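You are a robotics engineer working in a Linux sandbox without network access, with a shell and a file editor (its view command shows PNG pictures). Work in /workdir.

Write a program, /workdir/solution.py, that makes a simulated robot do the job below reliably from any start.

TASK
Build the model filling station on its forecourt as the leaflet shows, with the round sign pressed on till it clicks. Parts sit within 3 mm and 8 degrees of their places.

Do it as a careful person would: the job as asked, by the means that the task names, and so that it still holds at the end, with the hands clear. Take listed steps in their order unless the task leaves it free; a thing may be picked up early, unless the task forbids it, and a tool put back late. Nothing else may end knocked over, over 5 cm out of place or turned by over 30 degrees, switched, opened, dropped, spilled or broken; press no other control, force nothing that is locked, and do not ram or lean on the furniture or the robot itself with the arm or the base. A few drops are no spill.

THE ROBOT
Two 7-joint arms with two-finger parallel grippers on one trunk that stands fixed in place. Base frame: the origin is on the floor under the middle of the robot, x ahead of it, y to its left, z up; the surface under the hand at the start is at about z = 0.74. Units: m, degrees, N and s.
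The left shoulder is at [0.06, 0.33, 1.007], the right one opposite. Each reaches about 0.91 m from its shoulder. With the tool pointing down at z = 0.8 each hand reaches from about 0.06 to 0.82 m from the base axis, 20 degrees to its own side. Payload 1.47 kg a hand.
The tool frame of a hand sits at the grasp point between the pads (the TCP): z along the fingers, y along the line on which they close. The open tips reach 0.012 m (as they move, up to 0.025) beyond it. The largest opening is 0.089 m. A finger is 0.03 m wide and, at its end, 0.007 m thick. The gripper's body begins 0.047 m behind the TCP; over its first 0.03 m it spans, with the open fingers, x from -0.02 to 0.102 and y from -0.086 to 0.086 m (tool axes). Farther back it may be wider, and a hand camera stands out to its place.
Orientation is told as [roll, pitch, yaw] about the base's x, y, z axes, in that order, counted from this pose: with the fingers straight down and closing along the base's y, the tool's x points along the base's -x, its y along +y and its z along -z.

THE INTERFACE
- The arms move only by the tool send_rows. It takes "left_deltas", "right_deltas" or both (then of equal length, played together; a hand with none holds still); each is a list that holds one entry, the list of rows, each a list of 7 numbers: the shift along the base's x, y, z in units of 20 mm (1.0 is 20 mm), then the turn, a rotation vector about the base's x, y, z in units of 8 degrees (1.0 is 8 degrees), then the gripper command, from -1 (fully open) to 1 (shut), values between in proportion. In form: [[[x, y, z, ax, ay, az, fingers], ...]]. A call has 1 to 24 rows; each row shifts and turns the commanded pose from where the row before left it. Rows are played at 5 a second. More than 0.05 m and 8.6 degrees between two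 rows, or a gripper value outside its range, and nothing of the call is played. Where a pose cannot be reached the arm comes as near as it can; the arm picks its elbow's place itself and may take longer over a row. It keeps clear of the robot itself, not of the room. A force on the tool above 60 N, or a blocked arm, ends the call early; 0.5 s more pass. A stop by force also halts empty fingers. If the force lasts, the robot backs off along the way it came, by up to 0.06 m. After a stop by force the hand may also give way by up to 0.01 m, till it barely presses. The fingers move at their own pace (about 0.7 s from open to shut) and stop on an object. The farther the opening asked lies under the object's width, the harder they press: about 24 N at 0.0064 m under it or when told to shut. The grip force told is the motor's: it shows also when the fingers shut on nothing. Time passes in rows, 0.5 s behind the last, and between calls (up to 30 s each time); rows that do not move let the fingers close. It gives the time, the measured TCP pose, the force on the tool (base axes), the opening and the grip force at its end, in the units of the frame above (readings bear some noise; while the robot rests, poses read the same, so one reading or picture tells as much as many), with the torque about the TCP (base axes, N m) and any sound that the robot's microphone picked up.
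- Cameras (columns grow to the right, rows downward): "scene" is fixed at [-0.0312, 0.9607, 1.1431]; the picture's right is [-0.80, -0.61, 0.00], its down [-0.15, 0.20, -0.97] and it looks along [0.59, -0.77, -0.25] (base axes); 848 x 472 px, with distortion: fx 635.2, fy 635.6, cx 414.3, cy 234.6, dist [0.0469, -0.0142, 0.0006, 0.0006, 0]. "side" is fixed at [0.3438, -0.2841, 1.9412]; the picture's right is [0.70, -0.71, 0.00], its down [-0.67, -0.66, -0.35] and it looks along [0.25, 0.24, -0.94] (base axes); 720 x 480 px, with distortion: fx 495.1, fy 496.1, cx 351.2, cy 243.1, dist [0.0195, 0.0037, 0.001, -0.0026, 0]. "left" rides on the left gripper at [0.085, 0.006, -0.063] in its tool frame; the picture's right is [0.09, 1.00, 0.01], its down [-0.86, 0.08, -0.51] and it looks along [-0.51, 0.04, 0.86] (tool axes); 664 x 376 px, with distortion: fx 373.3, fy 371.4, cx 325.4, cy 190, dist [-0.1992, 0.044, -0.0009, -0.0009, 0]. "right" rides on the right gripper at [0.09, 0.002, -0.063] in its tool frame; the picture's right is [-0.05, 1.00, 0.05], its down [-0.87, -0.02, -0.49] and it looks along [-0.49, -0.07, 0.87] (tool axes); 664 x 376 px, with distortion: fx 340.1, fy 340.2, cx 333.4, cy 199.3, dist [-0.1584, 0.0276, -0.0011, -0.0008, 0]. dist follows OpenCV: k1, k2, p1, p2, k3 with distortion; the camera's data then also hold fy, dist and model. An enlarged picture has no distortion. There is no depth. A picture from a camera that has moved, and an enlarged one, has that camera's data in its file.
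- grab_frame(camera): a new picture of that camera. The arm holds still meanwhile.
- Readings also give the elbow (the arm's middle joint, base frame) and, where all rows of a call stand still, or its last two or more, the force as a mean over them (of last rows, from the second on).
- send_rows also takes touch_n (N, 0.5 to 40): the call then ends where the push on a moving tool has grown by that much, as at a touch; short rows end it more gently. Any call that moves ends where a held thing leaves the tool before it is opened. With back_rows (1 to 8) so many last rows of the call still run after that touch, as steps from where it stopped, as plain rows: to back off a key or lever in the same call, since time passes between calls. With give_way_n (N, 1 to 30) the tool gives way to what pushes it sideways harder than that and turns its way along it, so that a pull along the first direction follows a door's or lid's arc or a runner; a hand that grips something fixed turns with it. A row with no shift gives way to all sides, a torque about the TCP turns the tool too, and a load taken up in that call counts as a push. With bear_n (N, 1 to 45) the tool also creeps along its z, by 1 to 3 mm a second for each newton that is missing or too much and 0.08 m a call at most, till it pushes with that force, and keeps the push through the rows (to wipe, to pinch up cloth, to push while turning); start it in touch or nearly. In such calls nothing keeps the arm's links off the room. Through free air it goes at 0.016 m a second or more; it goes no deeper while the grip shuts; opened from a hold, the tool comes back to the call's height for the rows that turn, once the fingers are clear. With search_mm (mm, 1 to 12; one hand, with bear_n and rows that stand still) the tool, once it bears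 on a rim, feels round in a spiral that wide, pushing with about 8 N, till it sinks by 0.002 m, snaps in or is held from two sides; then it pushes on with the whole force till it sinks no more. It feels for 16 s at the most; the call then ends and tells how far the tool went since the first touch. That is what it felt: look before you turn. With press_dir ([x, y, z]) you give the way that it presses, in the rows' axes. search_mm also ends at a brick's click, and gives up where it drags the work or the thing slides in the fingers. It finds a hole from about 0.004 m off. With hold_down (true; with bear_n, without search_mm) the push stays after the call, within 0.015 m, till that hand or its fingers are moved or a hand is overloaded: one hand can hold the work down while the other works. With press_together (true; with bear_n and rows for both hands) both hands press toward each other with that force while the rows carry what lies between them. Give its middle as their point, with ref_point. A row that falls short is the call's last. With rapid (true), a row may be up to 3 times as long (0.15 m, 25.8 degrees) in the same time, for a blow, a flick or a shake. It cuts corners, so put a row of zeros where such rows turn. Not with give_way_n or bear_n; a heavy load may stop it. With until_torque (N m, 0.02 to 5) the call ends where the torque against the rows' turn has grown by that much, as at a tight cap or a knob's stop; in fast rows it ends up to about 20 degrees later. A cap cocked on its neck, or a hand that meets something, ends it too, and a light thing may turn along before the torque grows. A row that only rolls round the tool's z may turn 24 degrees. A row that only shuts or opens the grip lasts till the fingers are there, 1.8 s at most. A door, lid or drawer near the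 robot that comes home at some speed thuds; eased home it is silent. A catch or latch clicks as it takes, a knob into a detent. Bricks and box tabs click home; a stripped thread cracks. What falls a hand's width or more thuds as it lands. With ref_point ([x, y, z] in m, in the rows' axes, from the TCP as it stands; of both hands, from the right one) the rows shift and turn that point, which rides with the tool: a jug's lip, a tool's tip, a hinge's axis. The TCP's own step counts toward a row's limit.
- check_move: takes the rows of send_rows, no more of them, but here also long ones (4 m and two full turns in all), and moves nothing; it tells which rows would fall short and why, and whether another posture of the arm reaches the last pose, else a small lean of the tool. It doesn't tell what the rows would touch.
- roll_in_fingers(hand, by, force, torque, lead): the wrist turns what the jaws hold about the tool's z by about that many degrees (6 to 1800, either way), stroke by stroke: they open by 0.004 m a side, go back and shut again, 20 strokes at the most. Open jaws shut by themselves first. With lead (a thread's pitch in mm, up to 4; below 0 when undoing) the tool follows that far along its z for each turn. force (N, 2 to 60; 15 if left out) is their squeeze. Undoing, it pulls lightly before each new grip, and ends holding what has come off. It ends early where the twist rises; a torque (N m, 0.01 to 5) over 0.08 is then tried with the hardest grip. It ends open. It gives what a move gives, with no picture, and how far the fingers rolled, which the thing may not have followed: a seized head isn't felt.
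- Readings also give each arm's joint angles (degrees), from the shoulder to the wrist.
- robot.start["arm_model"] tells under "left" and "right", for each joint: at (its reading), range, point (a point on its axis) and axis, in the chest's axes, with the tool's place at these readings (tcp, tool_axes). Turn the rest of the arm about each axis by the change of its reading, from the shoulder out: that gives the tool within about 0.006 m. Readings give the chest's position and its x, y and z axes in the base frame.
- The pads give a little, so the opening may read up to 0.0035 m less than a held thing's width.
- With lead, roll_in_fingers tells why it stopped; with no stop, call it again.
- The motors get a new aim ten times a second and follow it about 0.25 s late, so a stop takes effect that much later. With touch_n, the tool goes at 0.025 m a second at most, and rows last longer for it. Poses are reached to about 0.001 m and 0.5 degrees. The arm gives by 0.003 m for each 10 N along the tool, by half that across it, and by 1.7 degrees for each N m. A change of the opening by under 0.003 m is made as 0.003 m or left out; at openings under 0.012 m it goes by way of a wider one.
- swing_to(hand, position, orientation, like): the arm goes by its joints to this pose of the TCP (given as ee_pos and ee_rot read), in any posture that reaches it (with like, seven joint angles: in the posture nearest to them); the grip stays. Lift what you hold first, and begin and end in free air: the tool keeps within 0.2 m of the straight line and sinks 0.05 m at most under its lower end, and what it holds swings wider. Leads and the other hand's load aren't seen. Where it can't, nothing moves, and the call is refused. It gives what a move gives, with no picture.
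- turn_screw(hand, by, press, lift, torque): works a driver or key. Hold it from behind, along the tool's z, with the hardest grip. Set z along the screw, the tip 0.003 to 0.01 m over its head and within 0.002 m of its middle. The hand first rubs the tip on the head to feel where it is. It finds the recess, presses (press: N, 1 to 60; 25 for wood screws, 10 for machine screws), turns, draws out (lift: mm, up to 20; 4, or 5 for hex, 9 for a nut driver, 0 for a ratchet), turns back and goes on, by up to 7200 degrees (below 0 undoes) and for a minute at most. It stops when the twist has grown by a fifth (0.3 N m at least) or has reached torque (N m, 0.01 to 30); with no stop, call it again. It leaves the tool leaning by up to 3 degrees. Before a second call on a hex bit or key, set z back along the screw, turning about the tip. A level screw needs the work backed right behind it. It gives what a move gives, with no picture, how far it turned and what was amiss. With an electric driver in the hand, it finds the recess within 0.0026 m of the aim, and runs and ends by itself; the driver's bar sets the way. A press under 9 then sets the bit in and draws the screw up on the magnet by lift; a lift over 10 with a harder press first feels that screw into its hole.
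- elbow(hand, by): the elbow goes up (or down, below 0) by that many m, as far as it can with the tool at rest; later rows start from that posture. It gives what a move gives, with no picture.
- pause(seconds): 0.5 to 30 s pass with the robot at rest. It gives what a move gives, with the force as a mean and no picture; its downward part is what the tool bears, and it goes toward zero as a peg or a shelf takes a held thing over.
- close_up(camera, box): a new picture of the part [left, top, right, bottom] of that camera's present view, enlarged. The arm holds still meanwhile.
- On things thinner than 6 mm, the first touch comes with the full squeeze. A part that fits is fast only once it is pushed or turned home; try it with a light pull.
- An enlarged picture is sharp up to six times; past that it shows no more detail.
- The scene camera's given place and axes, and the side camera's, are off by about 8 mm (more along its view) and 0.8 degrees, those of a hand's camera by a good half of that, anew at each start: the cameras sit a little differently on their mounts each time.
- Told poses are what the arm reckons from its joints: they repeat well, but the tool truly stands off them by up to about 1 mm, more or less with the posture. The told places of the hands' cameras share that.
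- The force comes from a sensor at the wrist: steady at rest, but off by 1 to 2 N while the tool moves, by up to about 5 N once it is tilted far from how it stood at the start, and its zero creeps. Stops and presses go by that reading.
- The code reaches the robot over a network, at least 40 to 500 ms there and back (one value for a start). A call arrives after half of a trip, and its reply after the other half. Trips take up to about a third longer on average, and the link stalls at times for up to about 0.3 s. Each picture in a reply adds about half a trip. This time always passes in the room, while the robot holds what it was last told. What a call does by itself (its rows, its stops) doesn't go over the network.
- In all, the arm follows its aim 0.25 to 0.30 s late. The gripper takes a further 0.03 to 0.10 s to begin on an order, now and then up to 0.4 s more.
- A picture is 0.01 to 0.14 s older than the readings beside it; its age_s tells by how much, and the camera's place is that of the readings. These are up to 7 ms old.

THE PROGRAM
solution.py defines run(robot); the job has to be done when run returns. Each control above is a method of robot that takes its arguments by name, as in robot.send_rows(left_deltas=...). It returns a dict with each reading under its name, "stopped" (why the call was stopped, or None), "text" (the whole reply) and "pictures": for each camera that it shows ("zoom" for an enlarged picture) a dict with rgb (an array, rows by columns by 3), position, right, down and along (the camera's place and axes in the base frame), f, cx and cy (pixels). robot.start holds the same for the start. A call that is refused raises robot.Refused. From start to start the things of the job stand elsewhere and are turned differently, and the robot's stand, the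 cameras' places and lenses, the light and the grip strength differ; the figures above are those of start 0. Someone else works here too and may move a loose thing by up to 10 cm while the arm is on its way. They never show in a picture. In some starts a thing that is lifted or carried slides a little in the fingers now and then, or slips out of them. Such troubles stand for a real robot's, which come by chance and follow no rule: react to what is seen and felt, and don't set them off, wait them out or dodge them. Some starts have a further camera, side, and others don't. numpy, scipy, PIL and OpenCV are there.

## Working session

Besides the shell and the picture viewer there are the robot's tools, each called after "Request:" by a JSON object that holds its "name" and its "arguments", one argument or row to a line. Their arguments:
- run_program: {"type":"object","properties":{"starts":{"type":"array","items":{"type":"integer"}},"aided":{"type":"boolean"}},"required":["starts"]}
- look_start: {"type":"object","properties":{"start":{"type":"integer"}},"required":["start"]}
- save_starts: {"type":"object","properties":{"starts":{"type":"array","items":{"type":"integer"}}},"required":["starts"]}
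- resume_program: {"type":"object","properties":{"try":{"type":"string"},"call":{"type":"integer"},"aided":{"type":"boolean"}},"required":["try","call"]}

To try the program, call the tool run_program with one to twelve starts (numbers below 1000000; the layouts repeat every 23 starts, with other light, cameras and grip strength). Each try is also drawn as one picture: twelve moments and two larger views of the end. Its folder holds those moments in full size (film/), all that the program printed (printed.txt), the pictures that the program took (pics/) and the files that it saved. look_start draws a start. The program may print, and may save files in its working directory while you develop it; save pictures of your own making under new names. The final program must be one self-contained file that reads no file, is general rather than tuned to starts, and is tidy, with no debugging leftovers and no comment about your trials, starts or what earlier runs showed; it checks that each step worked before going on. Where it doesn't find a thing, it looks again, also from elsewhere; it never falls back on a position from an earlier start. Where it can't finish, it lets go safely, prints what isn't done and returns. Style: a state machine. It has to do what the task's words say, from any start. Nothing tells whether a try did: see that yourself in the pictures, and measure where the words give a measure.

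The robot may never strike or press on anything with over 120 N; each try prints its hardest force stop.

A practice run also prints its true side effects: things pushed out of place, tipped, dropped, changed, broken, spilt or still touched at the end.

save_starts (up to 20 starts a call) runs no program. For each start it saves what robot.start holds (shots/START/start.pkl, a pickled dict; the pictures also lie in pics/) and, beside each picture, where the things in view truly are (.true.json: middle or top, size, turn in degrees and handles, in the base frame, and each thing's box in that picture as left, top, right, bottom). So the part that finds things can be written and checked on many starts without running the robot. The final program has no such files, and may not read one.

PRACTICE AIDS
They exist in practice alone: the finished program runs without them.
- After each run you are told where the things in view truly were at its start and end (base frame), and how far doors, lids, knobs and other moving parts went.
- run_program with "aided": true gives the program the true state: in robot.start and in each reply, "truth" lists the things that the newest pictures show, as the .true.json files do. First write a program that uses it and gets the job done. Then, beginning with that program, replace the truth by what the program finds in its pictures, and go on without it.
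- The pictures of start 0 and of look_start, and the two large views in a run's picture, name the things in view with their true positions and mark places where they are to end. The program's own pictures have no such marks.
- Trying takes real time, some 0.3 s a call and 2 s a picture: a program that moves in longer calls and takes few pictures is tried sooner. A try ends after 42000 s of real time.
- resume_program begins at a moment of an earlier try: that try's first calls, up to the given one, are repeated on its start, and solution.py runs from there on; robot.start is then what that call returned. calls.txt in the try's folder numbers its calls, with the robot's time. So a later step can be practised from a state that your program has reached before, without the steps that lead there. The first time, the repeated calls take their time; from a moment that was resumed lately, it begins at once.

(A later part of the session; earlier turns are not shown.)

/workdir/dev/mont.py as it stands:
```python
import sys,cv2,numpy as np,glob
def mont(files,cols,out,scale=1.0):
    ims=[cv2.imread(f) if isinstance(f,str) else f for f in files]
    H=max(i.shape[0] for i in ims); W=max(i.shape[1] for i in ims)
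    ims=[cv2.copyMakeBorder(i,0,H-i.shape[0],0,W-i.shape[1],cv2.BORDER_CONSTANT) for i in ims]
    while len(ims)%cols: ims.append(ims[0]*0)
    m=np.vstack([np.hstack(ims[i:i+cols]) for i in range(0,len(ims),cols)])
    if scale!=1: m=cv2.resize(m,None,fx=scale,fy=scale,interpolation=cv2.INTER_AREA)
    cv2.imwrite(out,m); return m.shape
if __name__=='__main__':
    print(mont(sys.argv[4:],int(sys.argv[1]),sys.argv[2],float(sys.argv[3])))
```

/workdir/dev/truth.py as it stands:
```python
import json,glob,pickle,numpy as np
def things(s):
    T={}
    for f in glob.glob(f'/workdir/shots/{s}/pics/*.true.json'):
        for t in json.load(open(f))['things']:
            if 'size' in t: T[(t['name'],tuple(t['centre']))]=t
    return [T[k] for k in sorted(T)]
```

```bash
cd /workdir && cat src/d_arm.py src/f_plan.py
```

```text
# ---------------------------------------------------------------------------- the arms

DOWN = spin(Y, 180)
WIDE_OPEN = 89.0
EASY_POSTURE = np.array([0.0, 15, 0, 85, 0, 70, 0])
ROOM = 16.0  # kept to everything while an arm swings


def fingertip(width):
    """How far the fingertips reach beyond the TCP at this opening."""
    return np.sqrt(55.0 ** 2 - (width / 2 - 9) ** 2) - 30


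def finger_boxes(width):
    """Pad, backing, pivot and outer links of both fingers, in the tool frame."""
    pieces = [(15, (0, 7), (-40, 0)), (8, (7, 14), (-40, -9)), (14, (0, 18), (-55, -40)),
              (8, (16, 34), (-70, -49)), (7, (30, 54 - width / 8), (-86, -60))]
    return np.array([box(x, side * (width / 2 + np.array(out)), fingertip(width) + np.array(back))
                     for side in (-1, 1) for x, out, back in pieces])


class Arm:
    """One arm with its gripper and camera: its kinematics, its readings and its calls."""

    def __init__(self, robot, side):
        self.robot, self.side = robot, side
        start = robot.start
        model = start["arm_model"][side]
        chest = frame(start["chest position"], start["chest axes"])
        self.pivots = carry(chest, 1000 * np.array(model["point"]))
        self.axes = unit(rotate(chest, np.array(model["axis"])))
        self.model_joints = np.array(model["at"])
        self.model_tool = chest @ frame(model["tcp"], model["tool_axes"])
        self.limits = np.array(model["range"]) + [7, -7]
        self.limits[0] = -80, 80  # ahead of the trunk
        self.limits[3, 0], self.limits[5, 0] = 32, 15  # short of a straight elbow or wrist
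        self.shoulder = self.pivots[0]
        self.home = pose([330, 1.3 * self.shoulder[1], 1150]) @ spin(X, 180)
        self.command, self.heard_click = -1.0, False
        self.load = NO_BOXES  # what it holds, in the tool frame
        self.offset = 0 * Z  # from its told positions to those on which both arms agree
        self.read(start)
        self.optics = start["pictures"][side]
        self.told_mount = inv(self.tool) @ camera_pose(self.optics)
        self.correction = BASE  # from the camera's told pose to its true one
        self.gains = None  # for its white balance, once that is known
        self.shell = np.array([
            box(24, 52, (-80, -46)), box(33, 50, (-125, -80)), box(38, 38, (-160, -125)),
            box(46, 46, (-285, -160)), box((-57, -33), 17, (-119, -80)),
            self.told_mount @ box(16, 16, (-32, 0)),
            pose([58, 0, -105], -35 * Y) @ box(30, 9, 6)])
        forearm = unit(self.pivots[4] - self.pivots[3]) @ self.axes[4] * self.axes[4]
        self.links = [(2, self.link(self.pivots[1], self.pivots[2], 68)),
                      (3, self.link(self.pivots[3], self.pivots[4] - 250 * unit(forearm), 75)),
                      (4, self.link(self.pivots[4] - 250 * unit(forearm), self.pivots[4], 58))]

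    @staticmethod
    def link(a, b, radius):
        along = unit(b - a)
        return (pose((a + b) / 2, unit(np.cross(Z, along)) * np.degrees(np.arccos(along[2])))
                @ box(radius, radius, norm(b - a) / 2 + 0.8 * radius))

    @property
    def mount(self):
        return self.told_mount @ self.correction

    def read(self, reply):
        attitude = Rotation.from_euler("xyz", reply[self.side + "_ee_rot"], degrees=True)
        self.tool = pose(1000 * np.array(reply[self.side + "_ee_pos"]) + self.offset,
                         attitude.as_rotvec(degrees=True)) @ DOWN
        self.joints = np.array(reply[self.side + "_joint angles"])
        self.force = np.array(reply[self.side + "_force"])
        self.width = 1000 * reply[self.side + "_grip_width"]
        self.stopped = reply["stopped"]
        self.heard_click |= bool(re.search(r"heard:.*(click|snap)", reply["text"]))

    def chain(self, joints):
        """How far each link (n, 7, 4, 4) has moved from where the model has it."""
        turns = pose(self.pivots, (joints - self.model_joints)[..., None] * self.axes) @ pose(-self.pivots)
        return np.stack(list(itertools.accumulate(np.swapaxes(turns, 0, 1), np.matmul)), axis=1)

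    def forward(self, joints):
        return self.chain(joints)[:, -1] @ self.model_tool

    def solve(self, tools, near=EASY_POSTURE):
        """Joint angles with the elbow up for tool poses (n, 4, 4), and whether they reach them.

        The last joint stays within half a turn of the given posture, and the limits make room for it.
        """
        wrist = origin(tools) - 250 * tools[:, :3, 2] - self.shoulder
        low, high = np.minimum(self.limits[:, 0], near - 3), np.maximum(self.limits[:, 1], near + 3)
        joints = np.tile(EASY_POSTURE, (len(tools), 1))
        joints[:, 0] = np.degrees(np.arctan2(wrist[:, 1], wrist[:, 0])) * np.sign(self.axes[0, 2])
        weight = np.array([1, 1, 1, 5, 5, 5.0])
        miss = np.full(len(tools), np.inf)
        for _ in range(25):
            busy = np.nonzero(miss > 0.3)[0]
            if not len(busy):
                break
            links = self.chain(joints[busy])
            reached = links[:, -1] @ self.model_tool
            error = step_between(reached, tools[busy]) * weight
            miss[busy] = norm(error, axis=1)
            axes = rotate(links, self.axes[:, None])[:, :, 0]
            levers = origin(reached)[:, None] - carry(links, self.pivots[:, None])[:, :, 0]
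            slopes = np.concatenate([np.radians(np.cross(axes, levers)), axes], axis=2) * weight
            slopes[:, 2] = 0
            normal = np.swapaxes(slopes, 1, 2) @ slopes + 0.02 * np.eye(6)
            change = (slopes @ np.linalg.solve(normal, error[..., None]))[..., 0]
            moved = joints[busy] + np.clip(change, [-25] * 6 + [-180], [25] * 6 + [180])
            joints[busy, :6] = moved.clip(low, high)[:, :6]
            joints[busy, 6] = (moved[:, 6] - near[6] + 180) % 360 - 180 + near[6]
        most_roll = np.where(joints[:, 5] > 105, 135, self.limits[6, 1]).clip(abs(near[6]) + 3)  # else the camera meets the forearm
        return joints, (miss < 1) & (np.abs(joints[:, 6]) < most_roll)

    def hand(self, width):
        return np.concatenate([finger_boxes(width), self.shell])

    def body(self, tools, joints, riding):
        """Boxes (n, k, 4, 4) of the arm's links and of what rides on the tool."""
        links = self.chain(joints)
        arm = np.stack([links[:, index] @ piece for index, piece in self.links], axis=1)
        return np.concatenate([tools[:, None] @ riding, arm], axis=1)

    @property
    def riding(self):
        return np.concatenate([self.hand(self.width), self.load])

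    @property
    def boxes(self):
        return self.body(self.tool[None], self.joints[None], self.riding)[0]

    def follow(self, tools, **options):
        """Sends the tool through the poses; tells whether it went without a stop."""
        tools = np.concatenate([self.tool[None], tools])
        steps = step_between(tools[:-1], tools[1:]) / [20, 20, 20, 8, 8, 8]
        rows = np.c_[steps, np.full(len(steps), self.command)]
        for batch in np.array_split(rows, -(-len(rows) // 24)):
            self.read(self.robot.send_rows(**{self.side + "_deltas": [batch.tolist()]}, **options))
            if self.stopped:
                return False
        return True

    def move(self, tool, stride=25.0, swing=7.0, **options):
        return self.follow(line(self.tool, tool, stride, swing), **options)

    def settle(self, goal, within, point=(0, 0, 0)):
        """Shifts the tool till this point of it is where the goal has it, in spite of sticking joints."""
        for _ in range(4):
            error = (carry(goal, point) - carry(self.tool, point))[0]
            if norm(error) > within:
                self.move(pose(0.8 * error) @ self.tool)

    def grip(self, width):
        self.command = float(np.clip(1 - 2 * width / WIDE_OPEN, -1, 1))
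        self.follow(self.tool[None])

    def swing(self, goal):
        """Goes to these joint angles along a straight line in joint space, in short stages."""
        stages = int(np.abs((goal - self.joints) / [1, 1, 1, 1, 1, 1, 2]).max() / 55) + 1
        for joints in np.linspace(self.joints, goal, stages + 1)[1:]:
            tool = self.forward(joints[None])[0]
            attitude = Rotation.from_matrix((tool @ DOWN)[:3, :3]).as_euler("xyz", degrees=True)
            self.read(self.robot.swing_to(hand=self.side, position=(origin(tool) / 1000).tolist(),
                                          orientation=attitude.tolist(), like=joints.tolist()))
            if self.stopped:
                raise Trouble(self.stopped)

    def unfold(self):
        """Goes home, into the elbow-up posture that all plans assume."""
        goal = self.solve(self.home[None])[0][0]
        for _ in range(4):
            if np.abs(goal - self.joints).max() > 12:
                try:
                    self.swing(goal)
                except self.robot.Refused:
                    self.move(self.tool @ spin(Z, -np.clip(self.joints[6], -60, 60)))

    def drive(self, route):
        if route is None:
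            raise Trouble(f"the {self.side} hand has no free way")
        out, across, back = route
        if len(out) > 1 and not self.follow(out):
            raise Trouble(self.stopped)
        for joints in across:
            try:
                self.swing(joints)
            except self.robot.Refused:
                self.follow(self.path(np.array([self.joints, joints]), 28)[0])
        if len(back) > 1 and not self.follow(back, touch_n=6):
            raise Trouble(self.stopped)
        self.settle(back[-1], 4)
        if max(apart(self.tool, back[-1])) > 5:
            raise Trouble(f"the {self.side} hand fell short")

    def passes(self, tools, riding, obstacles):
        """Whether the tool can go through these neighbouring poses without touching anything."""
        joints, reached = self.solve(tools)
        return (reached.all() and np.ptp(joints[:, 6]) < 90
                and clearance(self.body(tools, joints, riding), obstacles, 5.0).min() > 1.2)

    def path(self, stops, stride):
        """Tool poses and joint angles along straight lines in joint space through the stops."""
        joints = [stops[:1]]
        for a, b in zip(stops, stops[1:]):
            tools = self.forward(np.linspace(a, b, 9))
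            distance, angle = apart(tools[:-1], tools[1:])
            count = int(8 * max(distance.max() / stride, angle.max() / 7)) + 1
            joints.append(np.linspace(a, b, count + 1)[1:])
        joints = np.concatenate(joints)
        return self.forward(joints), joints

    def route(self, goal, riding, obstacles, start=None):
        """A way to the goal clear of the obstacles, or None: poses out, joint angles across, poses in."""
        ends = np.array([self.tool if start is None else start, goal])
        first = self.solve(ends[:1], self.joints if start is None else EASY_POSTURE)[0][0]
        (last,), (reached,) = self.solve(ends[1:])
        gaps = clearance(self.body(ends, np.array([first, last]), riding), obstacles)

        def free(stops, easing):
            """Whether the way has room; with easing, it may be as tight as the ends are, near them."""
            tools, joints = self.path(stops, 14)
            distances = norm(origin(tools)[:, None] - origin(ends), axis=-1)
            needed = (gaps - 0.3 * np.abs(gaps) - 0.5 + 0.05 * distances).min(1).clip(max=ROOM) if easing else ROOM
            return (clearance(self.body(tools, joints, riding), obstacles, ROOM + 1) > needed).all()

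        def escapes(joints, courses):
            for course in courses:
                stops = [joints]
                for stop in course:
                    if not free([stops[-1], stop], True):
                        break
                    stops = stops + [stop]
                    if free([stop], False):
                        yield stops

        def ways_out(end, joints, gap):
            """Ways into free air: straight ones, or else bent ones, or with the whole arm raised."""
            def course(shifts):
                stops, fine = self.solve(pose(shifts) @ end, joints)
                return stops[np.logical_and.accumulate(fine)]

            inward, aside, back = unit((self.shoulder - origin(end)) * [1, 1, 0]), end[:3, 1], -end[:3, 2]
            directions = [Z, back, Z + 0.5 * inward, 0.7 * (back + aside), 0.7 * (back - aside)]
            straight = [np.outer([35, 80, 140, 220], direction) for direction in directions]
            bent = [sidestep + np.outer([0, 50, 110, 180], direction) for direction in directions[:3]
                    for sidestep in (25 * (back + aside), 25 * (back - aside), 70 * back)]
            raised = joints - np.outer([4, 9, 16], np.eye(7)[1])
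            ways = list(escapes(joints, map(course, straight))) or list(escapes(joints, map(course, bent)))
            return [[joints]] * bool(gap > ROOM) + ways + list(escapes(joints, [raised]))

        if not reached:
            return None
        pairs = itertools.product(ways_out(ends[0], first, gaps[0]), ways_out(goal, last, gaps[1]))
        pairs = sorted(pairs, key=lambda pair: len(pair[0] + pair[1]))
        for between, (out, back) in itertools.product(([], list(self.solve(self.home[None])[0])), pairs):
            if free([out[-1], *between, back[-1]], False):
                return self.path(out, 14)[0], [*between, back[-1]], self.path(back[::-1], 14)[0]
        return None

    def picture(self, points, enlarged=False):
        """A view without distortion of these points, enlarged to them or as wide as it goes."""
        height, width = self.optics["rgb"].shape[:2]
        low, high = np.zeros(2), np.array([width, height], float)
        seen = carry(inv(self.tool @ self.told_mount), points)
        if enlarged:
            rays = np.clip(seen / np.maximum(seen[:, 2:], 10), [-1.3, -0.9, 1], [1.3, 0.9, 1])
            lens = np.array([[self.optics["f"], 0, self.optics["cx"]],
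                             [0, self.optics.get("fy", self.optics["f"]), self.optics["cy"]], Z])
            pixels = cv2.projectPoints(rays, 0 * Z, 0 * Z, lens, self.optics.get("dist"))[0][:, 0]
            half = np.clip(np.ptp(pixels, axis=0) / 2, 30, high / 2)
            middle = np.clip((pixels.min(0) + pixels.max(0)) / 2, half, high - half)
            low, high = middle - half, middle + half
        reply = self.robot.close_up(camera=self.side, box=[int(edge) for edge in (*low, *high)])
        return View(reply["pictures"]["zoom"], self, norm(seen.mean(0)))


# ---------------------------------------------------------------------------- planning

OPENING = 10.0  # how much wider than the part the fingers open
HOVER = pose(-60 * Z)  # from a grasp back to where the hand waits and looks
LIFT = pose(22 * Z)  # frees a part from its holder
WAITING = 16.0  # height over the rim of its seat at which a held part is measured
LEANS = {0: 40, 5: 15, 12: 10, 19: 7}  # sideways leans for a longer reach, and how deep the pads may then grip


def leaning(lean, widths):
    """Leans the tool sideways about its fingertips."""
    tips = np.multiply.outer(fingertip(widths) - 4, Z)
    return pose(tips, lean * X) @ pose(-tips)


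def opened(width):
    return min(width + OPENING, WIDE_OPEN)


class Grasps:
    """The ways to hold a shape: the tool's poses in its frame, their widths, depths and merits."""

    def __init__(self, shape, shell):
        turns = (spin(Y, np.arange(0, 360, 10))[:, None] @ spin(Z, [0, 180])).reshape(-1, 1, 4, 4)
        self.shell, found = shell, []
        for hold, width in shape.holds:
            tip = fingertip(width)
            shifts = pose(lattice([-11, 0, 11], [0], np.array([0, 3, 6, 9, 16, 27]) - tip))
            tools = (hold @ turns @ shifts).reshape(-1, 4, 4)
            hand = np.concatenate([finger_boxes(width + 3), grown(shell, 3)])
            tools = tools[clearance(tools[:, None] @ hand, shape.solids, 1.0) > 0.3]
            pad = lattice(np.arange(-14, 15, 2), [width / 2 - 1.5], tip - np.arange(1, 40, 2))
            touching = inside(carry(tools, pad).reshape(-1, 3), shape.solids).reshape(len(tools), -1)
            depths = (touching * (tip - pad[:, 2])).max(1)
            merits = 2.5 * np.sqrt(touching.mean(1)) + 0.005 * hold[2, 3] - 0.01 * abs(hold[0, 3])
            found.append([column[touching.mean(1) > 0.03] for column in (tools, width + 0 * depths, depths, merits)])
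        self.tools, self.widths, self.depths, self.merits = (np.concatenate(column) for column in zip(*found))

    def hands(self, chosen):
        """Boxes that the hand takes up as it opens from these grasps, in the tool frame."""
        widths, which = np.unique(self.widths[chosen], return_inverse=True)
        return np.array([np.concatenate([finger_boxes(width)[::5], finger_boxes(opened(width)), self.shell])
                         for width in widths])[which]


@dataclass
class Plan:
    """Which arm takes which thing how, and where it puts it."""
    arm: Arm
    thing: Thing
    step: Step
    grasp: np.ndarray  # the tool's pose in the thing's frame
    width: float
    lean: float

    @property
    def take(self):
        return self.thing.place @ self.grasp @ leaning(self.lean, self.width)


class Planner:
    """Finds a grasp that works where a part lies and where it belongs, or a place to regrip it."""

    def __init__(self, arms, scene):
        self.arms, self.scene = arms, scene
        shell = np.concatenate([arms[0].shell, arms[1].shell[-2:-1]])
        self.grasps = {shape: Grasps(shape, shell) for shape in dict.fromkeys(step.shape for step in STEPS)}

    def obstacles(self, thing):
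        return np.concatenate([self.scene.obstacles(thing), self.scene.clutter])

    def rate(self, thing, places, chosen, lean=0):
        """How good the chosen grasps are with the thing at these places, by arm, place and grasp."""
        grasps, obstacles = self.grasps[thing.shape], self.obstacles(thing)
        tools = places[:, None] @ grasps.tools[chosen] @ leaning(lean, grasps.widths[chosen])
        tilts = angle_between(tools[..., :3, 2], -Z)
        scores = np.full((2, *tilts.shape), -np.inf)
        where = np.argwhere((tilts < 95) & (grasps.depths[chosen] <= LEANS[abs(lean)]))
        for batch in np.array_split(where, len(where) // 600 + 1) if len(where) else ():
            hands = tools[batch[:, 0], batch[:, 1], None] @ grasps.hands(chosen[batch[:, 1]])
            aloft = clearance(hands, self.scene.floor, 2.0) > 1.5
            gaps = clearance(hands[aloft], obstacles, 10.0)
            place, grasp = batch[aloft][gaps > 2].T
            for index, arm in enumerate(self.arms) if len(place) else ():
                joints, reached = arm.solve(tools[place, grasp])
                links = arm.body(tools[place, grasp], joints, NO_BOXES)
                reached &= clearance(links, np.concatenate([self.scene.floor, self.scene.leaflet.boxes]), 9.0) > 8
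                ease = np.minimum(joints - arm.limits[:, 0], arm.limits[:, 1] - joints).min(1).clip(max=30) / 30
                camera_tilt = angle_between((tools[place, grasp] @ arm.mount)[:, :3, 2], -Z)
                score = 0.2 * gaps[gaps > 2] + ease - tilts[place, grasp] / 90 - camera_tilt / 120
                scores[index, place, grasp] = np.where(reached, score, -np.inf)
        return scores

    def takes(self, plan):
        """Whether the open hand can get to the part and lift it."""
        arm, thing, take = plan.arm, plan.thing, plan.take
        obstacles, hand = np.concatenate([self.obstacles(thing), self.scene.floor]), arm.hand(opened(plan.width))
        everything = np.concatenate([obstacles, thing.boxes])
        return (arm.passes(np.array([take, *line(take, take @ HOVER, 12)]), hand, everything)
                and arm.passes(line(take, LIFT @ take, 12), hand, obstacles)
                and clearance((LIFT @ thing.boxes)[None], obstacles)[0] > -2
                and arm.route(take @ HOVER, hand, everything, start=arm.home) is not None)

    def puts(self, plan, start):
        """Whether the hand can bring the part from this pose of the tool to its place, and leave it there."""
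        arm, step, grasp, goal = plan.arm, plan.step, plan.grasp, self.scene.goal(plan.step)
        obstacles, shut = np.concatenate([self.obstacles(plan.thing), self.scene.floor]), arm.hand(plan.width)
        tools = goal @ np.array([step.entering(10, step.depth + WAITING), step.entering(0, step.depth), BASE]) @ grasp
        loaded = np.concatenate([shut, inv(grasp) @ step.shape.solids])
        return (arm.passes(tools, shut, obstacles)
                and arm.passes(line(tools[-1] @ HOVER, tools[-1], 12), arm.hand(opened(plan.width)), obstacles)
                and arm.route(tools[0], loaded, obstacles, start=start) is not None)

    def best(self, thing, scores, steps, chosen, lean):
        """The best plan that works; scores go by arm, twin, step and chosen grasp."""
        grasps, place = self.grasps[thing.shape], thing.place
        scores = scores + RANDOM.normal(0, 0.05, scores.shape)
        for _ in range(40):
            if scores.max() == -np.inf:
                break
            arm, twin, step, grasp = np.unravel_index(scores.argmax(), scores.shape)
            thing.place = place @ thing.shape.twins[twin]
            tool = grasps.tools[chosen[grasp]]
            plan = Plan(self.arms[arm], thing, steps[step], tool, grasps.widths[chosen[grasp]], lean)
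            if self.takes(plan) and self.puts(plan, LIFT @ plan.take):
                return plan
            scores[arm, twin, step] -= 0.6 * (apart(grasps.tools[chosen], tool)[1] < 15)
            scores[arm, twin, step, grasp] = -np.inf
        thing.place = place
        return None

    def resting_places(self, thing, arms):
        """Steps that put the thing down on empty spots of the board, near all of these arms."""
        scene = self.scene
        spots = scene.area(20)
        spots = spots[inside(spots - Z, grown(scene.board, [-25, -25, 0]))]
        rests = np.array([thing.shape.resting(up) for up in thing.shape.ups if up[2] >= 0])
        turns = pose(turn=turn_of(scene.table)) @ spin(Z, np.arange(0, 360, 30))
        places = (pose(spots)[:, None, None] @ turns[:, None] @ rests).reshape(-1, 4, 4)
        room = clearance(places[:, None] @ thing.shape.solids, self.obstacles(thing), 35.0)
        feet = carry(places, thing.shape.corners) * [1, 1, 0] + (origin(scene.table)[2] + 4) * Z
        room[~inside(feet.reshape(-1, 3), grown(scene.board, 5)).reshape(len(places), -1).all(1)] = 0
        distance = np.max([norm(origin(places) - arm.shoulder, axis=1) for arm in arms], axis=0)
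        merit = np.where(room > 12, room - 0.2 * distance.clip(650) + RANDOM.normal(0, 8, len(room)), -np.inf)
        merit = merit.reshape(len(spots), -1)
        order = np.argsort(-merit, axis=0)[:6] * merit.shape[1] + np.arange(merit.shape[1])
        return [Step(thing.shape, inv(scene.station.place) @ places[index], 0)
                for index in order.flat if merit.flat[index] > -np.inf]

    def direct(self, thing, step, taking, putting, lean):
        return self.best(thing, (taking + putting)[:, :, None], [step], np.arange(taking.shape[-1]), lean)

    def staged(self, thing, step, taking, putting, lean):
        """A plan that sets the thing down where it can be taken in a way that suits the step."""
        arms = [self.arms[scores.max((1, 2)).argmax()] for scores in (taking, putting)]
        merits = self.grasps[step.shape].merits
        rests = self.resting_places(thing, arms[:1]) + self.resting_places(thing, arms)
        if not rests:
            return None
        places = np.array([self.scene.goal(rest) for rest in rests])
        first, second = (np.argsort(-scores + RANDOM.normal(0, spread, len(merits)))[:80]
                         for scores, spread in ((taking.max((0, 1)) + merits, 0.5), (putting.max((0, 1)), 0.8)))
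        onward = (self.rate(thing, places, second) + putting[:, :, second]).max((0, 2))
        down = self.rate(thing, places, first) + merits[first] + onward.clip(min=-5)[:, None]
        return self.best(thing, taking[:, :, None, first] + down[:, None], rests, first, lean)

    def plan(self, step):
        """A plan that builds in a part for this step, or else one that lays it ready for that."""
        merits = self.grasps[step.shape].merits
        every = np.arange(len(merits))
        things = [thing for thing in self.scene.loose if thing.shape is step.shape]
        putting = {thing: self.rate(thing, self.scene.goal(step)[None], every) + merits for thing in things}
        things = [thing for thing in things if putting[thing].max() > -np.inf]
        for way, size in [(self.direct, 0), (self.direct, 5), *itertools.product([self.staged], LEANS)]:
            options = [(self.rate(thing, thing.place @ step.shape.twins, every, lean), thing, lean)
                       for thing in things for lean in {size, -size}]
            for taking, thing, lean in sorted(options, key=lambda option: -(option[0] + merits).max()):
                plan = taking.max() > -np.inf and way(thing, step, taking, putting[thing], lean)
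                if plan:
                    return plan
        raise Trouble(f"there is no way to bring the {step.shape.name} to its place")

    def aside(self, plan):
        """The plan, changed so that it sets the held part down on the board."""
        def tilt(rest):
            return angle_between((self.scene.goal(rest) @ plan.grasp)[:3, 2], -Z).round(-1)

        for rest in sorted(self.resting_places(plan.thing, [plan.arm]), key=tilt):
            if self.puts(replace(plan, step=rest), plan.arm.tool):
                return replace(plan, step=rest)
        raise Trouble(f"there is no place to set the {plan.thing.shape.name} down")

    def pressing(self, point):
        """An arm, and a pose as upright as may be with its shut fingertips just over this point."""
        obstacles = np.concatenate([self.obstacles(None), self.scene.floor])
        for tilt, arm in itertools.product(range(0, 41, 5), self.arms):
            outward = unit((point - arm.shoulder) * [1, 1, 0])
            for roll in (0, 90, -90, 45, -45, 135, -135):
                bearing = np.degrees(np.arctan2(outward[1], outward[0])) + roll
                tool = pose(point + 10 * Z, tilt * np.cross(outward, Z)) @ spin(Z, bearing) @ spin(X, 180)
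                tool = tool @ pose(-fingertip(0) * Z)
                joints, reached = arm.solve(pose(np.outer([-30, 0, 25], Z)) @ tool)
                if reached.all() and joints[:, 3].min() > 45 and arm.route(tool, arm.hand(0), obstacles, arm.home):
                    return arm, tool
        raise Trouble("no hand gets over the sign")


def viewpoint_route(arm, points, distances, obstacles, keep_out, blockers, earlier, spread, twist):
    """A route to a camera pose that shows the points from another side than the earlier ones, or None."""
    middle = points.mean(0)
    tips = [(0, 0), *itertools.product((16, 30, 44, 58), range(0, 360, 30))]
    sides = np.array([spin(Z, bearing) @ spin(Y, tip) for tip, bearing in tips])
    eyes = (pose(middle) @ sides[:, None] @ pose(np.outer(distances, Z))).reshape(-1, 4, 4)
    covered = np.repeat([hidden(eye, points, blockers).mean() for eye in origin(eyes)], 8)
    cameras = (eyes[:, None] @ spin(Z, np.arange(0, 360, 45)) @ DOWN).reshape(-1, 4, 4)
    cost = (70 * covered + 0.08 * norm(origin(cameras) - middle, axis=1) + RANDOM.normal(0, 2, len(cameras))
            + 0.3 * np.abs(angle_between(cameras[:, :3, 2], -Z) - 28))
    if earlier:
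        cost -= angle_between(cameras[:, None, :3, 2], np.array(earlier)[:, :3, 2]).min(1).clip(max=spread)
        turns = np.stack(np.broadcast_arrays(cameras, *earlier), axis=1)[..., :3, :3]
        variety = np.linalg.svd((turns - turns.mean(1, keepdims=True)).reshape(len(turns), -1, 3), compute_uv=False)
        cost -= twist * (variety @ [0.1, 0.1, 1])  # the camera's mount shows only in turns about all its axes
    tools = cameras @ inv(arm.mount)
    upright = (angle_between(tools[:, :3, 2], -Z) < 70) & (clearance(tools[:, None] @ arm.riding, keep_out, 21.0) > 20)
    tools, cost = tools[upright], cost[upright]
    joints, reached = arm.solve(tools)
    order = np.argsort(cost + 0.1 * np.abs(joints - arm.joints).max(1) + 0.5 * (45 - joints[:, 3]).clip(0))
    order = order[reached[order]][:100]
    order = order[clearance(arm.body(tools[order], joints[order], arm.riding), obstacles) > 25]
    routes = (arm.route(tool, arm.riding, obstacles) for tool in tools[order[:8]])
    return next((route for route in routes if route is not None), None)
```

```bash
cd /workdir && cat src/b_shapes.py; cat dev/off.py dev/show.py; ls runs/039_start88; head -30 runs/039_start88/printed.txt
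```

```text
# ---------------------------------------------------------------------------- the kit

# Hue, hue spread, range of saturation, range of brightness.
COLOURS = {
    "white": (0, 999, (-1, 0.26), (0.30, 2)),
    "bright": (0, 999, (-1, 0.26), (0.56, 2)),
    "grey": (0, 999, (-1, 0.36), (0.10, 0.62)),
    "steel": (0, 999, (-1, 0.58), (0.08, 0.62)),
    "dark": (0, 999, (-1, 2), (-1, 0.40)),
    "red": (2, 24, (0.32, 2), (0.12, 2)),
    "yellow": (51, 18, (0.26, 2), (0.22, 2)),
    "green": (138, 36, (0.32, 2), (0.08, 2)),
    "grass": (82, 24, (0.33, 2), (0.20, 2)),
    "board": (214, 24, (0.22, 2), (0.48, 2)),
    "table": (135, 55, (0.07, 0.55), (0.10, 2)),
}
CHANNEL = {name: index for index, name in enumerate(COLOURS)}


class Shape:
    """What a thing looks like, what room it takes and where it can be held.

    Its origin is the middle of its foot, with z up as it stands in the finished model.
    """

    def __init__(self, name, period=180, ups=(Z,), usual=1, play=0.5):
        self.name = name
        self.ups, self.usual = ups, usual  # the sides that can be uppermost at rest; the first so many often are
        self.play = play  # how far askew it can sit between the pads
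        self.sample = 0.04  # the share of its marks that a view must show to count half
        self.twins = spin(Z, np.arange(0, 360, period))  # turns that leave it looking the same
        self.solids = NO_BOXES
        self.edges = np.zeros((0, 4, 3))  # point, normal of one face, of the other, direction
        self.spots = np.zeros((0, 2, 3))  # point, normal
        self.channels = np.zeros(0, int)
        self.weights = np.zeros(0)
        self.holds = []  # (pose with y along the line of closing, width)

    def solid(self, piece):
        self.solids = np.concatenate([self.solids, piece[None]])

    def edge(self, a, b, normal, other_normal):
        count = int(np.clip(norm(b - a) / 2.5, 3, 20))
        rest = np.broadcast_to([normal, other_normal, unit(b - a)], (count, 3, 3))
        points = np.linspace(a, b, count + 2)[1:-1, None]
        self.edges = np.concatenate([self.edges, np.concatenate([points, rest], axis=1)])

    def outline(self, points, normal, closed=True):
        points, normal = np.array(points, float), unit(np.array(normal, float))
        for a, b in list(zip(points, np.roll(points, -1, axis=0)))[:None if closed else -1]:
            self.edge(a, b, normal, normal)

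    def dots(self, points, normals, colour, weight=1.0):
        spots = np.stack(np.broadcast_arrays(points, unit(np.array(normals, float))), axis=1)
        self.spots = np.concatenate([self.spots, spots])
        self.channels = np.r_[self.channels, [CHANNEL[colour]] * len(spots)]
        self.weights = np.r_[self.weights, [weight / len(spots)] * len(spots)]

    def patch(self, piece, faces, colour, weight=1.0, outlined=True):
        """Colours these faces of a box, over whatever colour was there."""
        covered = np.abs(carry(inv(piece), self.spots[:, 0])).max(1, initial=0) < 1.01
        covered &= (self.spots[:, 1] @ np.transpose(faces)).max(1, initial=0) > 0.9
        self.spots, self.channels, self.weights = (
            table[~covered] for table in (self.spots, self.channels, self.weights))
        for normal in faces:
            u, v = np.roll(normal, 1), np.roll(normal, 2)
            counts = [int(np.clip(norm(rotate(piece, side)) / 3, 1, 5)) for side in (u, v)]
            grid = [normal + a * u + b * v
                    for a, b in itertools.product(*[np.linspace(-1, 1, 2 * n + 1)[1::2] for n in counts])]
            self.dots(carry(piece, np.array(grid)), normal, colour, weight)
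            if outlined:
                self.outline(carry(piece, normal + np.array([u + v, u - v, -u - v, v - u])), normal)

    def block(self, piece, colour, weight=1.0):
        self.solid(piece)
        self.patch(piece, [X, -X, Y, -Y, Z, -Z], colour, weight, outlined=False)
        for along, a, b in itertools.product((X, Y, Z), (-1, 1), (-1, 1)):
            u, v = a * np.roll(along, 1), b * np.roll(along, 2)
            self.edge(*carry(piece, np.array([u + v - along, u + v + along])), u, v)

    def hold(self, axis, width, *points):
        closing = pose(turn=unit(np.cross(Y, axis)) * np.degrees(np.arccos(axis[1])))
        self.holds += [(pose(point) @ closing, width) for point in points]

    def join(self, other, place, marked=True):
        """Takes in another shape that stands at this place, with or without its marks."""
        def moved(marks):
            return rotate(place, marks) + np.outer(np.arange(marks.shape[1]) == 0, origin(place))

        self.solids = np.concatenate([self.solids, place @ other.solids])
        if marked:
            self.edges = np.concatenate([self.edges, moved(other.edges)])
            self.spots = np.concatenate([self.spots, moved(other.spots)])
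            self.channels = np.r_[self.channels, other.channels]
            self.weights = np.r_[self.weights, 0.1 * other.weights]

    def finished(self):
        """Shuffles the marks, so that the first few of them stand for all."""
        order = np.random.default_rng(0).permutation
        self.edges = self.edges[order(len(self.edges))]
        mixed = order(len(self.spots))
        self.spots, self.channels, self.weights = self.spots[mixed], self.channels[mixed], self.weights[mixed]
        self.corners = corners(self.solids)
        self.middle = (self.corners.min(0) + self.corners.max(0)) / 2
        self.radius = norm(self.corners - self.middle, axis=1).max()
        self.plain = len(set(self.channels)) == 1
        return self

    def core(self, rest):
        """A copy whose first marks are those that a turn about the upright moves least, in this pose."""
        def order(marks):
            downward = rotate(rest, marks[:, 1:3])[..., 2].max(1) < -0.5
            return np.argsort(norm(carry(rest, marks[:, 0])[:, :2], axis=1).clip(14) + 999 * downward, kind="stable")

        core, first = copy.copy(self), order(self.spots)
        core.spots, core.channels, core.weights = self.spots[first], self.channels[first], self.weights[first]
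        core.edges = self.edges[order(self.edges)]
        return core

    def resting(self, up):
        """Its pose on a level surface through the origin, with this direction of it upward."""
        axis = unit(np.cross(up, Z)) if abs(up[2]) < 1 else X
        turned = spin(axis, np.degrees(np.arccos(up[2]))) @ pose(-self.middle)
        return pose(-Z * carry(turned, self.corners)[:, 2].min()) @ turned


def wall(name, half, period=180):
    shape = Shape(name, period, ups=(Z, Y, X, -Z) + (-Y, -X) * (period == 360))
    shape.block(box(half, 4, (0, 76)), "white")
    shape.patch(box(half, 4, (62, 67)), [Y, -Y], "red", 1.5)
    shape.patch(box(half, 4, (62, 67)), [X, -X], "red", 0.3, outlined=False)
    shape.hold(Y, 8, (0, 0, 70))
    if half < 40:
        shape.hold(X, 2 * half, (0, 0, 68), (0, 0, 40))
    else:
        shape.hold(Y, 8, (-28, 0, 70), (28, 0, 70), (-49, 0, 50), (49, 0, 50))
        shape.hold(Z, 76, (-30, 0, 38), (0, 0, 38), (30, 0, 38))
    return shape


def short_wall():
    return wall("short wall", 17.6).finished()


def back_wall():
    shape = wall("long wall", 55)
    shape.patch(box(9.5, 4, (43, 55)), [Y, -Y], "dark", 0.7)
    return shape.finished()


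def shop_front():
    shape = wall("shop front", 55, period=360)
    for piece, colour in ((box((-46, 6.5), 4, (24.5, 55.3)), "dark"), (box((20, 42.5), 4, (11.3, 55.3)), "red")):
        shape.patch(piece, [-Y], colour, 0.7)
        shape.patch(pose(-2 * origin(piece) * X) @ piece, [Y], "white", 0.7, outlined=False)
    shape.patch(box(9.5, 4, (43, 55)), [Y], "white", 1.0, outlined=False)
    return shape.finished()


def roof():
    shape = Shape("roof", ups=(Z, -Z, Y))
    shape.block(box(58.6, 28.1, (4.2, 11.3)), "red", 0.5)
    shape.patch(box(55.05, 24.75, (4.2, 12.3)), [Z], "grey")
    shape.dots([(x, y, 12) for x in (-50, -25, 0, 25, 50) for y in (-26.5, 26.5)]
               + [(x, y, 12) for x in (-57, 57) for y in (-15, 0, 15)], Z, "red")
    shape.block(box(8.7, 6.6, (12.3, 18.3)), "white", 0.1)
    shape.solid(box(46.5, 17.3, (0, 4.2)))
    shape.patch(box(46.5, 17.3, (4, 11)), [-Z], "white")
    shape.hold(Y, 57, (0, 0, 8.5), (-28, 0, 8.5), (28, 0, 8.5))
    return shape.finished()


def pump(colour):
    shape = Shape(colour + " pump", ups=(Z, Y, X))
    shape.block(box(10, 7, (0, 46)), colour)
    shape.patch(box(7.1, 7, (29.3, 42)), [Y, -Y], "white", 0.3)
    shape.solid(box(6.5, 4.5, (46, 59)))
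    shape.patch(box(5, 4, (49, 58.5)), [Y, -Y, Z], "white", 0.5, outlined=False)
    shape.hold(Y, 14, (0, 0, 40))
    shape.hold(X, 20, (0, 0, 40))
    return shape.finished()


def column():
    shape = Shape("column", period=90, ups=(Z, Y))
    shape.block(box(6, 6, (0, 96)), "white")
    shape.patch(box(6, 6, (15, 33)), [X, -X, Y, -Y], "red", 0.7)
    shape.block(box(3.5, 3.5, (96, 100.5)), "white", 0.1)
    for axis in (X, Y):
        shape.hold(axis, 12, (0, 0, 90), (0, 0, 74), (0, 0, 56))
    return shape.finished()


def canopy():
    shape = Shape("canopy", ups=(Z, -Z, Y))
    shape.block(box(78, 27, (0, 12)), "white")
    shape.patch(box(76, 27, (2, 10)), [Y, -Y], "red", 0.4, outlined=False)
    for x in (-60, 60):
        shape.patch(box((x - 3.8, x + 3.8), 3.8, (0, 1)), [-Z], "grey", 0.3)
    shape.hold(Y, 54, (0, 0, 8.5), (-30, 0, 8.5), (30, 0, 8.5))
    return shape.finished()


def pole():
    shape = Shape("pole", ups=(Z, Y, X))
    shape.block(box(6, 4, (0, 94)), "steel")
    shape.block(box(4, 2.3, (94, 99.5)), "steel", 0.1)
    for axis, width in ((X, 12), (Y, 8)):
        shape.hold(axis, width, (0, 0, 88), (0, 0, 72), (0, 0, 54))
    return shape.finished()


def sign():
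    shape = Shape("sign", ups=(Y, Z), usual=2, play=4)
    shape.block(box(10, 7, (0, 11)), "yellow", 0.5)
    disc = pose(31 * Z)
    spokes = rotate(spin(Y, np.arange(0, 360, 22.5)), X)
    for angle in (0, 45, 90, 135):
        shape.solid(disc @ spin(Y, angle) @ box(21, 5.15, 8.7))
    shape.dots(carry(disc, 22 * spokes), spokes, "yellow")
    for side in (Y, -Y):
        face = pose(5.15 * side) @ disc
        shape.dots(carry(face, 18.5 * spokes), side, "red")
        shape.dots(carry(face, 14.5 * spokes[np.abs(spokes[:, 2]) > 0.6]), side, "white", 0.5)
        for radius, outer in ((22, spokes), (17, side + 0 * spokes)):
            ring = [carry(face, radius * spokes), side + 0 * spokes, outer, np.cross(spokes, Y)]
            shape.edges = np.concatenate([shape.edges] + 2 * [np.stack(ring, axis=1)])
    shape.hold(Y, 10.3, (0, 0, 36))
    for spoke in spokes[[0, 1, 2, -1, -2]]:
        shape.hold(spoke, 44, (0, 0, 31))
    return shape.finished()


def taxi():
    shape = Shape("taxi", period=360, ups=(Z, Y, -Y), play=2)
    for piece in (box(58, 18.5, (5, 16.5)), box(47, 20.3, (5, 20)), box(41, 20.8, (0, 15)),
                  box((-30, 16), 16.8, (20, 25.5)), box((-26, 11), 15.5, (25.5, 32)), box((-10, -4), 7, (32, 35.7))):
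        shape.solid(piece)
    for x, z in (((-52, -36), 20.5), ((-24, -13), 32), ((-1, 9), 32), ((23, 36), 21), ((38, 53), 19.5)):
        shape.patch(box(x, 14, (z - 1, z)), [Z], "yellow", 0.3, outlined=False)
    shape.patch(box((-10.2, -4.1), 7, (34.7, 35.7)), [Z], "white", 0.3)
    shape.patch(box(20, 20.8, (7, 16)), [Y, -Y], "yellow", 0.7, outlined=False)
    for side in (1, -1):
        flank = np.array([1, side, 1])
        shape.outline(flank * [(56.8, 0, 16.9), (56.8, 17.4, 16), (47.3, 19.5, 18.8), (33, 19.8, 19.6), (-34, 19.8, 19.9),
                               (-46.7, 19.6, 19.5), (-56.8, 17.5, 17.9), (-56.8, 0, 18.9)], Z, closed=False)
        for foot, head, pillar in ((-32.1, -23, -3.6), (20.2, 9.6, -1.5)):
            shape.outline(flank * [(foot, 18.1, 20.3), (pillar, 18, 20.1), (pillar, 15.4, 31), (head, 15.5, 31.3)],
                          flank * [0, 1, 0.2])
        shape.dots(flank * [(x, 16.8, 25.5) for x in (-23, -15, -8, 3, 10)], flank * [0, 1, 0.2], "dark", 0.5)
        arch = np.array([(-9.6, 20, 4.6), (-6, 20.5, 14.8), (0, 21, 17.9), (6, 20.5, 14.8), (9.6, 20, 4.6)])
        shape.outline(flank * np.concatenate([arch - 34 * X, arch + 34 * X]), side * Y, closed=False)
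        for head, foot in ((10.7, 20.1), (-26, -33.1)):
            normal = (np.sign(head), 0, 0.8)
            shape.outline(flank * [(head, 0, 31.6), (head, 14, 30.8), (foot, 16.6, 21.2), (foot, 0, 21.3)], normal, False)
            shape.dots(flank * [((head + foot) / 2, y, 26.3) for y in (3, 9)], normal, "dark", 0.2)
        shape.dots(flank * [(57.1, 4, 13.5)], X, "dark", 0.1)
        shape.dots(flank * [(-57.3, 12, 15)], -X, "red", 0.1)
    shape.hold(Y, 42.2, *[(x, 0, 14) for x in (-40, -20, 0, 20, 40)])
    return shape.finished()


def forecourt():
    def level(x, y, half_x, half_y, z):
        return box((x - half_x, x + half_x), (y - half_y, y + half_y), (z - 1, z))

    shape = Shape("forecourt", period=360)
    shape.block(box(150, 95, (-16, 0)), "white", 0.05)
    shape.patch(box(150, 95, (-1, 0)), [Z], "white", outlined=False)
    shape.patch(level(-68, 57, 75, 31, 0.4), [Z], "grass")
    shape.patch(level(-40, -66, 43.5, 22.7, 0), [Z], "grey", 0.2)
    shape.solid(level(-40, -12, 78, 14, 4) @ np.diag([1, 1, 7, 1]) @ pose(-0.86 * Z))
    for rim in ((82, 58, 55.3, 26.3, 0), (82, 58, 46.7, 17.7, 0), (118, -62, 6.3, 4.3, 0),
                (-100, -12, 6.3, 6.3, 4), (20, -12, 6.3, 6.3, 4),
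                (-60, -12, 10.3, 7.3, 4), (-20, -12, 10.3, 7.3, 4), (-100, -66, 1.1, 23, 0), (20, -66, 1.1, 23, 0)):
        shape.outline(carry(level(*rim), np.array([Z + X + Y, Z + X - Y, Z - X - Y, Z - X + Y])), Z)
    return shape.finished()


def holders():
    """The wooden holders that are part of the project board, in the frame of the table under its middle."""
    sockets = [(210, 115, 12.5, 12.5, 10), (265, 115, 12.5, 12.5, 10), (320, 115, 12.5, 10.5, 10)]
    slots = [(-262, 125, 61.5, 10.5, 6), (-262, 20, 61.5, 10.5, 6), (-302, 72, 24, 10.5, 6), (-222, 72, 24, 10.5, 6)]
    return np.array([pose((x, y, 8)) @ box(half_x, half_y, (0, height)) for x, y, half_x, half_y, height in sockets + slots])


def leaflet():
    shape, sheet = Shape("leaflet", period=360), Shape("sheet")
    sheet.dots(lattice(np.arange(-200, 201, 25), [0], np.arange(10, 300, 25)), -Y, "bright", 10)
    sheet.outline([(-210, 0, 300), (-210, 0, 150), (-210, 0, 70), (-210, 0, 0),
                   (210, 0, 0), (210, 0, 70), (210, 0, 150), (210, 0, 300)], -Y, closed=False)
    sheet.solid(box(214, (0, 12), (0, 304)))
    shape.join(sheet, spin(X, -27))
    shape.solid(box(214, (65, 195), (0, 110)))
    return shape.finished()


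@dataclass(eq=False)
class Step:
    """A step of the leaflet: the part, its pose on the forecourt, and how it goes in."""
    shape: Shape
    goal: np.ndarray
    depth: float  # of its seat
    lead: tuple = (0, 0)  # the corner of its foot that is leaned into a tight socket first
    proud: float = 2.2  # how far over its place it may come to rest and still be let go
    clicks: bool = False

    @property
    def side(self):
        return np.array([*self.lead, 0.0])

    @property
    def corner(self):
        return self.side * np.diag(self.shape.solids[0])[:3]

    def entering(self, outward, height, lean=1.0):
        """Its pose over the goal, leaned toward the leading corner and shifted that way."""
        tilt = lean * self.side * np.minimum(4, np.degrees(1 / np.diag(self.shape.solids[0])[:3]))
        return pose(self.corner + outward * self.side + height * Z, np.cross(Z, tilt)) @ pose(-self.corner)


SHORT_WALL, COLUMN = short_wall(), column()
STEPS = [
    Step(SHORT_WALL, pose((31, 58, -10), 90 * Z), 10, (0, 1)),
    Step(SHORT_WALL, pose((133, 58, -10), 90 * Z), 10, (0, -1)),
    Step(back_wall(), pose((82, 80, -10)), 10, (1, 1)),
    Step(shop_front(), pose((82, 36, -10)), 10, (1, -1)),
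    Step(roof(), pose((82, 58, 62)), 4),
    Step(pump("red"), pose((-60, -12, -4)), 8, (-1, -1)),
    Step(pump("green"), pose((-20, -12, -4)), 8, (1, -1)),
    Step(COLUMN, pose((-100, -12, -10)), 14, (-1, -1)),
    Step(COLUMN, pose((20, -12, -10)), 14, (1, -1)),
    Step(canopy(), pose((-40, -12, 86)), 5),
    Step(pole(), pose((118, -62, -12)), 12, (1, -1)),
    Step(sign(), pose((118, -62, 82)), 6, proud=4, clicks=True),
    Step(taxi(), pose((-40, -66, -2)), 2, proud=4),
]
"""offline helpers"""
import sys,glob,pickle,time,types; sys.path.insert(0,'/workdir/dev')
exec(''.join(open(f).read() for f in sorted(glob.glob('/workdir/src/*.py'))))
from truth import things
from mont import mont
np.set_printoptions(suppress=True,linewidth=200)
def load(run,gains=None):
    S,tr=pickle.load(open(run+'/shots.pkl','rb'))[:2]
    arms={h:types.SimpleNamespace(correction=np.eye(4),side=h,gains=np.array(gains or [1,1,1.])) for h in('left','right')}; V=[]
    for s in S:
        a=arms[s['side']]; a.tool=s['tool']; a.width=s['width']
        v=View(s,a,s.get('depth',(s['position'][2]*1000-770)/-s['along'][2])); v.tag=s['tag']; v.rgb=s['rgb']; V.append(v)
    return V,tr,arms
def draw(v,items,others=NO_BOXES,k=1):
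    im=cv2.resize(v.rgb[...,::-1],None,fx=k,fy=k).copy()
    for sh,P in items:
        _,seen,shown=v.facing(P,sh.edges); shown&=v.unhidden(sh,P,sh.edges,others)
        for u in v.pixels(seen[shown]):
            if abs(u).max()<1e4: cv2.circle(im,(int(((u[0]+.5)*k-.5)*16),int(((u[1]+.5)*k-.5)*16)),12,(0,255,0),-1,cv2.LINE_AA,4)
    return im
def pp(P): return f"{np.round(origin(P),1)} {np.round(Rotation.from_matrix(P[:3,:3]).as_euler('xyz',degrees=True),1)}"
def grid2(x,y,z,p): return np.stack(np.meshgrid(np.arange(*x,p),np.arange(*y,p),[z]),-1).reshape(-1,3).astype(float)
TN={'short wall':'short shop wall','long wall':'long shop wall','shop front':'shop front','roof':'shop roof','red pump':'red fuel pump','green pump':'green fuel pump','column':'canopy column','canopy':'station canopy','pole':'sign pole','sign':'round sign','taxi':'model taxi'}
def err(sh,P,tr):
    c=carry(P,sh.middle)[0]; T=[t for t in tr if t['name']==TN[sh.name]]
    if not T: return 'notruth'
    t=min(T,key=lambda t:norm(np.array(t['centre'])*1000-c)); yaw=np.degrees(np.arctan2(P[1,0],P[0,0])); per=360/len(sh.twins)
    if sh.name=='sign': per=180
    d=c-np.array(t['centre'])*1000; a=(yaw+90*(sh.name=='short wall')-t['yaw']+per/2)%per-per/2
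    return ('ok ' if norm(d)<3.5 and abs(a)<5 else 'BAD')+f"{np.round(d,1)} {a:.0f} t{t['tilt']}"

GAINS={0:[205,187,171],10:[210,197,179],13:[196,192,175],19:[194,182,170],2:[216,193,177],9:[189,181,178]}
GAINS={k:list(np.mean(v)/np.array(v)) for k,v in GAINS.items()}

def load2(run):
    S,tr,calls,start=pickle.load(open(glob.glob('/workdir/runs/'+run)[0]+'/shots.pkl','rb'))
    for s in S:
        if s['rgb'].ndim<3: s['rgb']=cv2.imdecode(s['rgb'],1)
    class L(dict):
        def __missing__(d,i):
            s=S[i]; a=types.SimpleNamespace(offset=s.get('offset',0*Z),correction=s['correction'],side=s['side'],gains=s['gains'],tool=s['tool'],width=s['width'])
            v=d[i]=View(s,a,s['depth']); v.tag=s['tag']; v.n=i; return v
    return L(),S,tr,calls,start
def trueF(tr):
    f=[t for t in tr if t['name']=='plaster forecourt'][0]; return pose(np.array(f['centre'])*1000+[0,0,6],Z*f['yaw'])
"""show.py run[_startS] cols scale indices|tags -> tmp/m.png"""
import sys,pickle,glob; sys.path.insert(0,'/workdir/dev')
from mont import mont
import cv2
r=sys.argv[1].split(':')
d=glob.glob(f'/workdir/runs/{int(r[0]):03d}_'+('start'+r[1] if len(r)>1 else '*'))[0]
S=pickle.load(open(d+'/shots.pkl','rb'))
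if isinstance(S,tuple): S=S[0]
if len(sys.argv)==2: print(' '.join(f"{i}:{s['tag']}" for i,s in enumerate(S))); sys.exit()
sel=[]
for a in sys.argv[4:]:
    sel+=[int(a)] if a.lstrip('-').isdigit() else [i for i,s in enumerate(S) if a in s['tag']]
ims=[]
for i in sel:
    im=S[i]['rgb']; im=(im if im.ndim==3 else cv2.imdecode(im,1))[...,::-1].copy(); cv2.putText(im,str(i),(5,22),0,.8,(0,255,255),2); ims.append(im)
print(mont(ims,int(sys.argv[2]),'/workdir/tmp/m.png',float(sys.argv[3])))
calls.txt
film
film.png
log.txt
pics
printed.txt
shots.pkl
solution.py
st
calibrate: the views of the right camera do not agree
calibrate: the views of the right camera do not agree
orient: the forecourt is not to be seen
calibrate: the views of the right camera do not agree
calibrate: the views of the right camera do not agree
calibrate: the views of the right camera do not agree
Not done: short wall, short wall, long wall, shop front, roof, red pump, green pump, column, column, canopy, pole, sign, taxi, click of the sign
goals shop fr 684,63,787; long wa 640,68,787; short w 656,15,787; short w 668,116,787; roof 662,65,830; red pum 715,-84,785; green p 720,-44,785; column 711,-124,800; column 725,-5,800; canopy 718,-64,851; pole 786,87,797; taxi 771,-70,775; sign 786,87,867; F [710.3, -23.0, 759.3]
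robot 408 s real 451 s calls 249 pics 74 MB 420
```

```bash
cd /workdir && export OMP_NUM_THREADS=1 && python3 dev/show.py 39:88 && python3 dev/show.py 39:88 4 0.6 0 1 2 3 4 5 6 7 8 9 10 11 12 13
```

```text
0:orient 1:orient 2:orient 3:orient 4:calibrate 5:calibrate 6:calibrate 7:calibrate 8:calibrate 9:calibrate 10:calibrate 11:calibrate 12:calibrate 13:calibrate 14:orient 15:orient 16:orient 17:orient 18:calibrate 19:calibrate 20:calibrate 21:calibrate 22:calibrate 23:calibrate 24:calibrate 25:calibrate 26:calibrate 27:calibrate 28:orient 29:orient 30:orient 31:orient 32:orient 33:orient 34:orient 35:orient 36:calibrate 37:calibrate 38:calibrate 39:calibrate 40:calibrate 41:calibrate 42:calibrate 43:calibrate 44:calibrate 45:calibrate 46:orient 47:orient 48:orient 49:orient 50:calibrate 51:calibrate 52:calibrate 53:calibrate 54:calibrate 55:calibrate 56:calibrate 57:calibrate 58:calibrate 59:calibrate 60:orient 61:orient 62:orient 63:orient 64:calibrate 65:calibrate 66:calibrate 67:calibrate 68:calibrate 69:calibrate 70:calibrate 71:calibrate 72:calibrate 73:calibrate
(905, 1594, 3)
```

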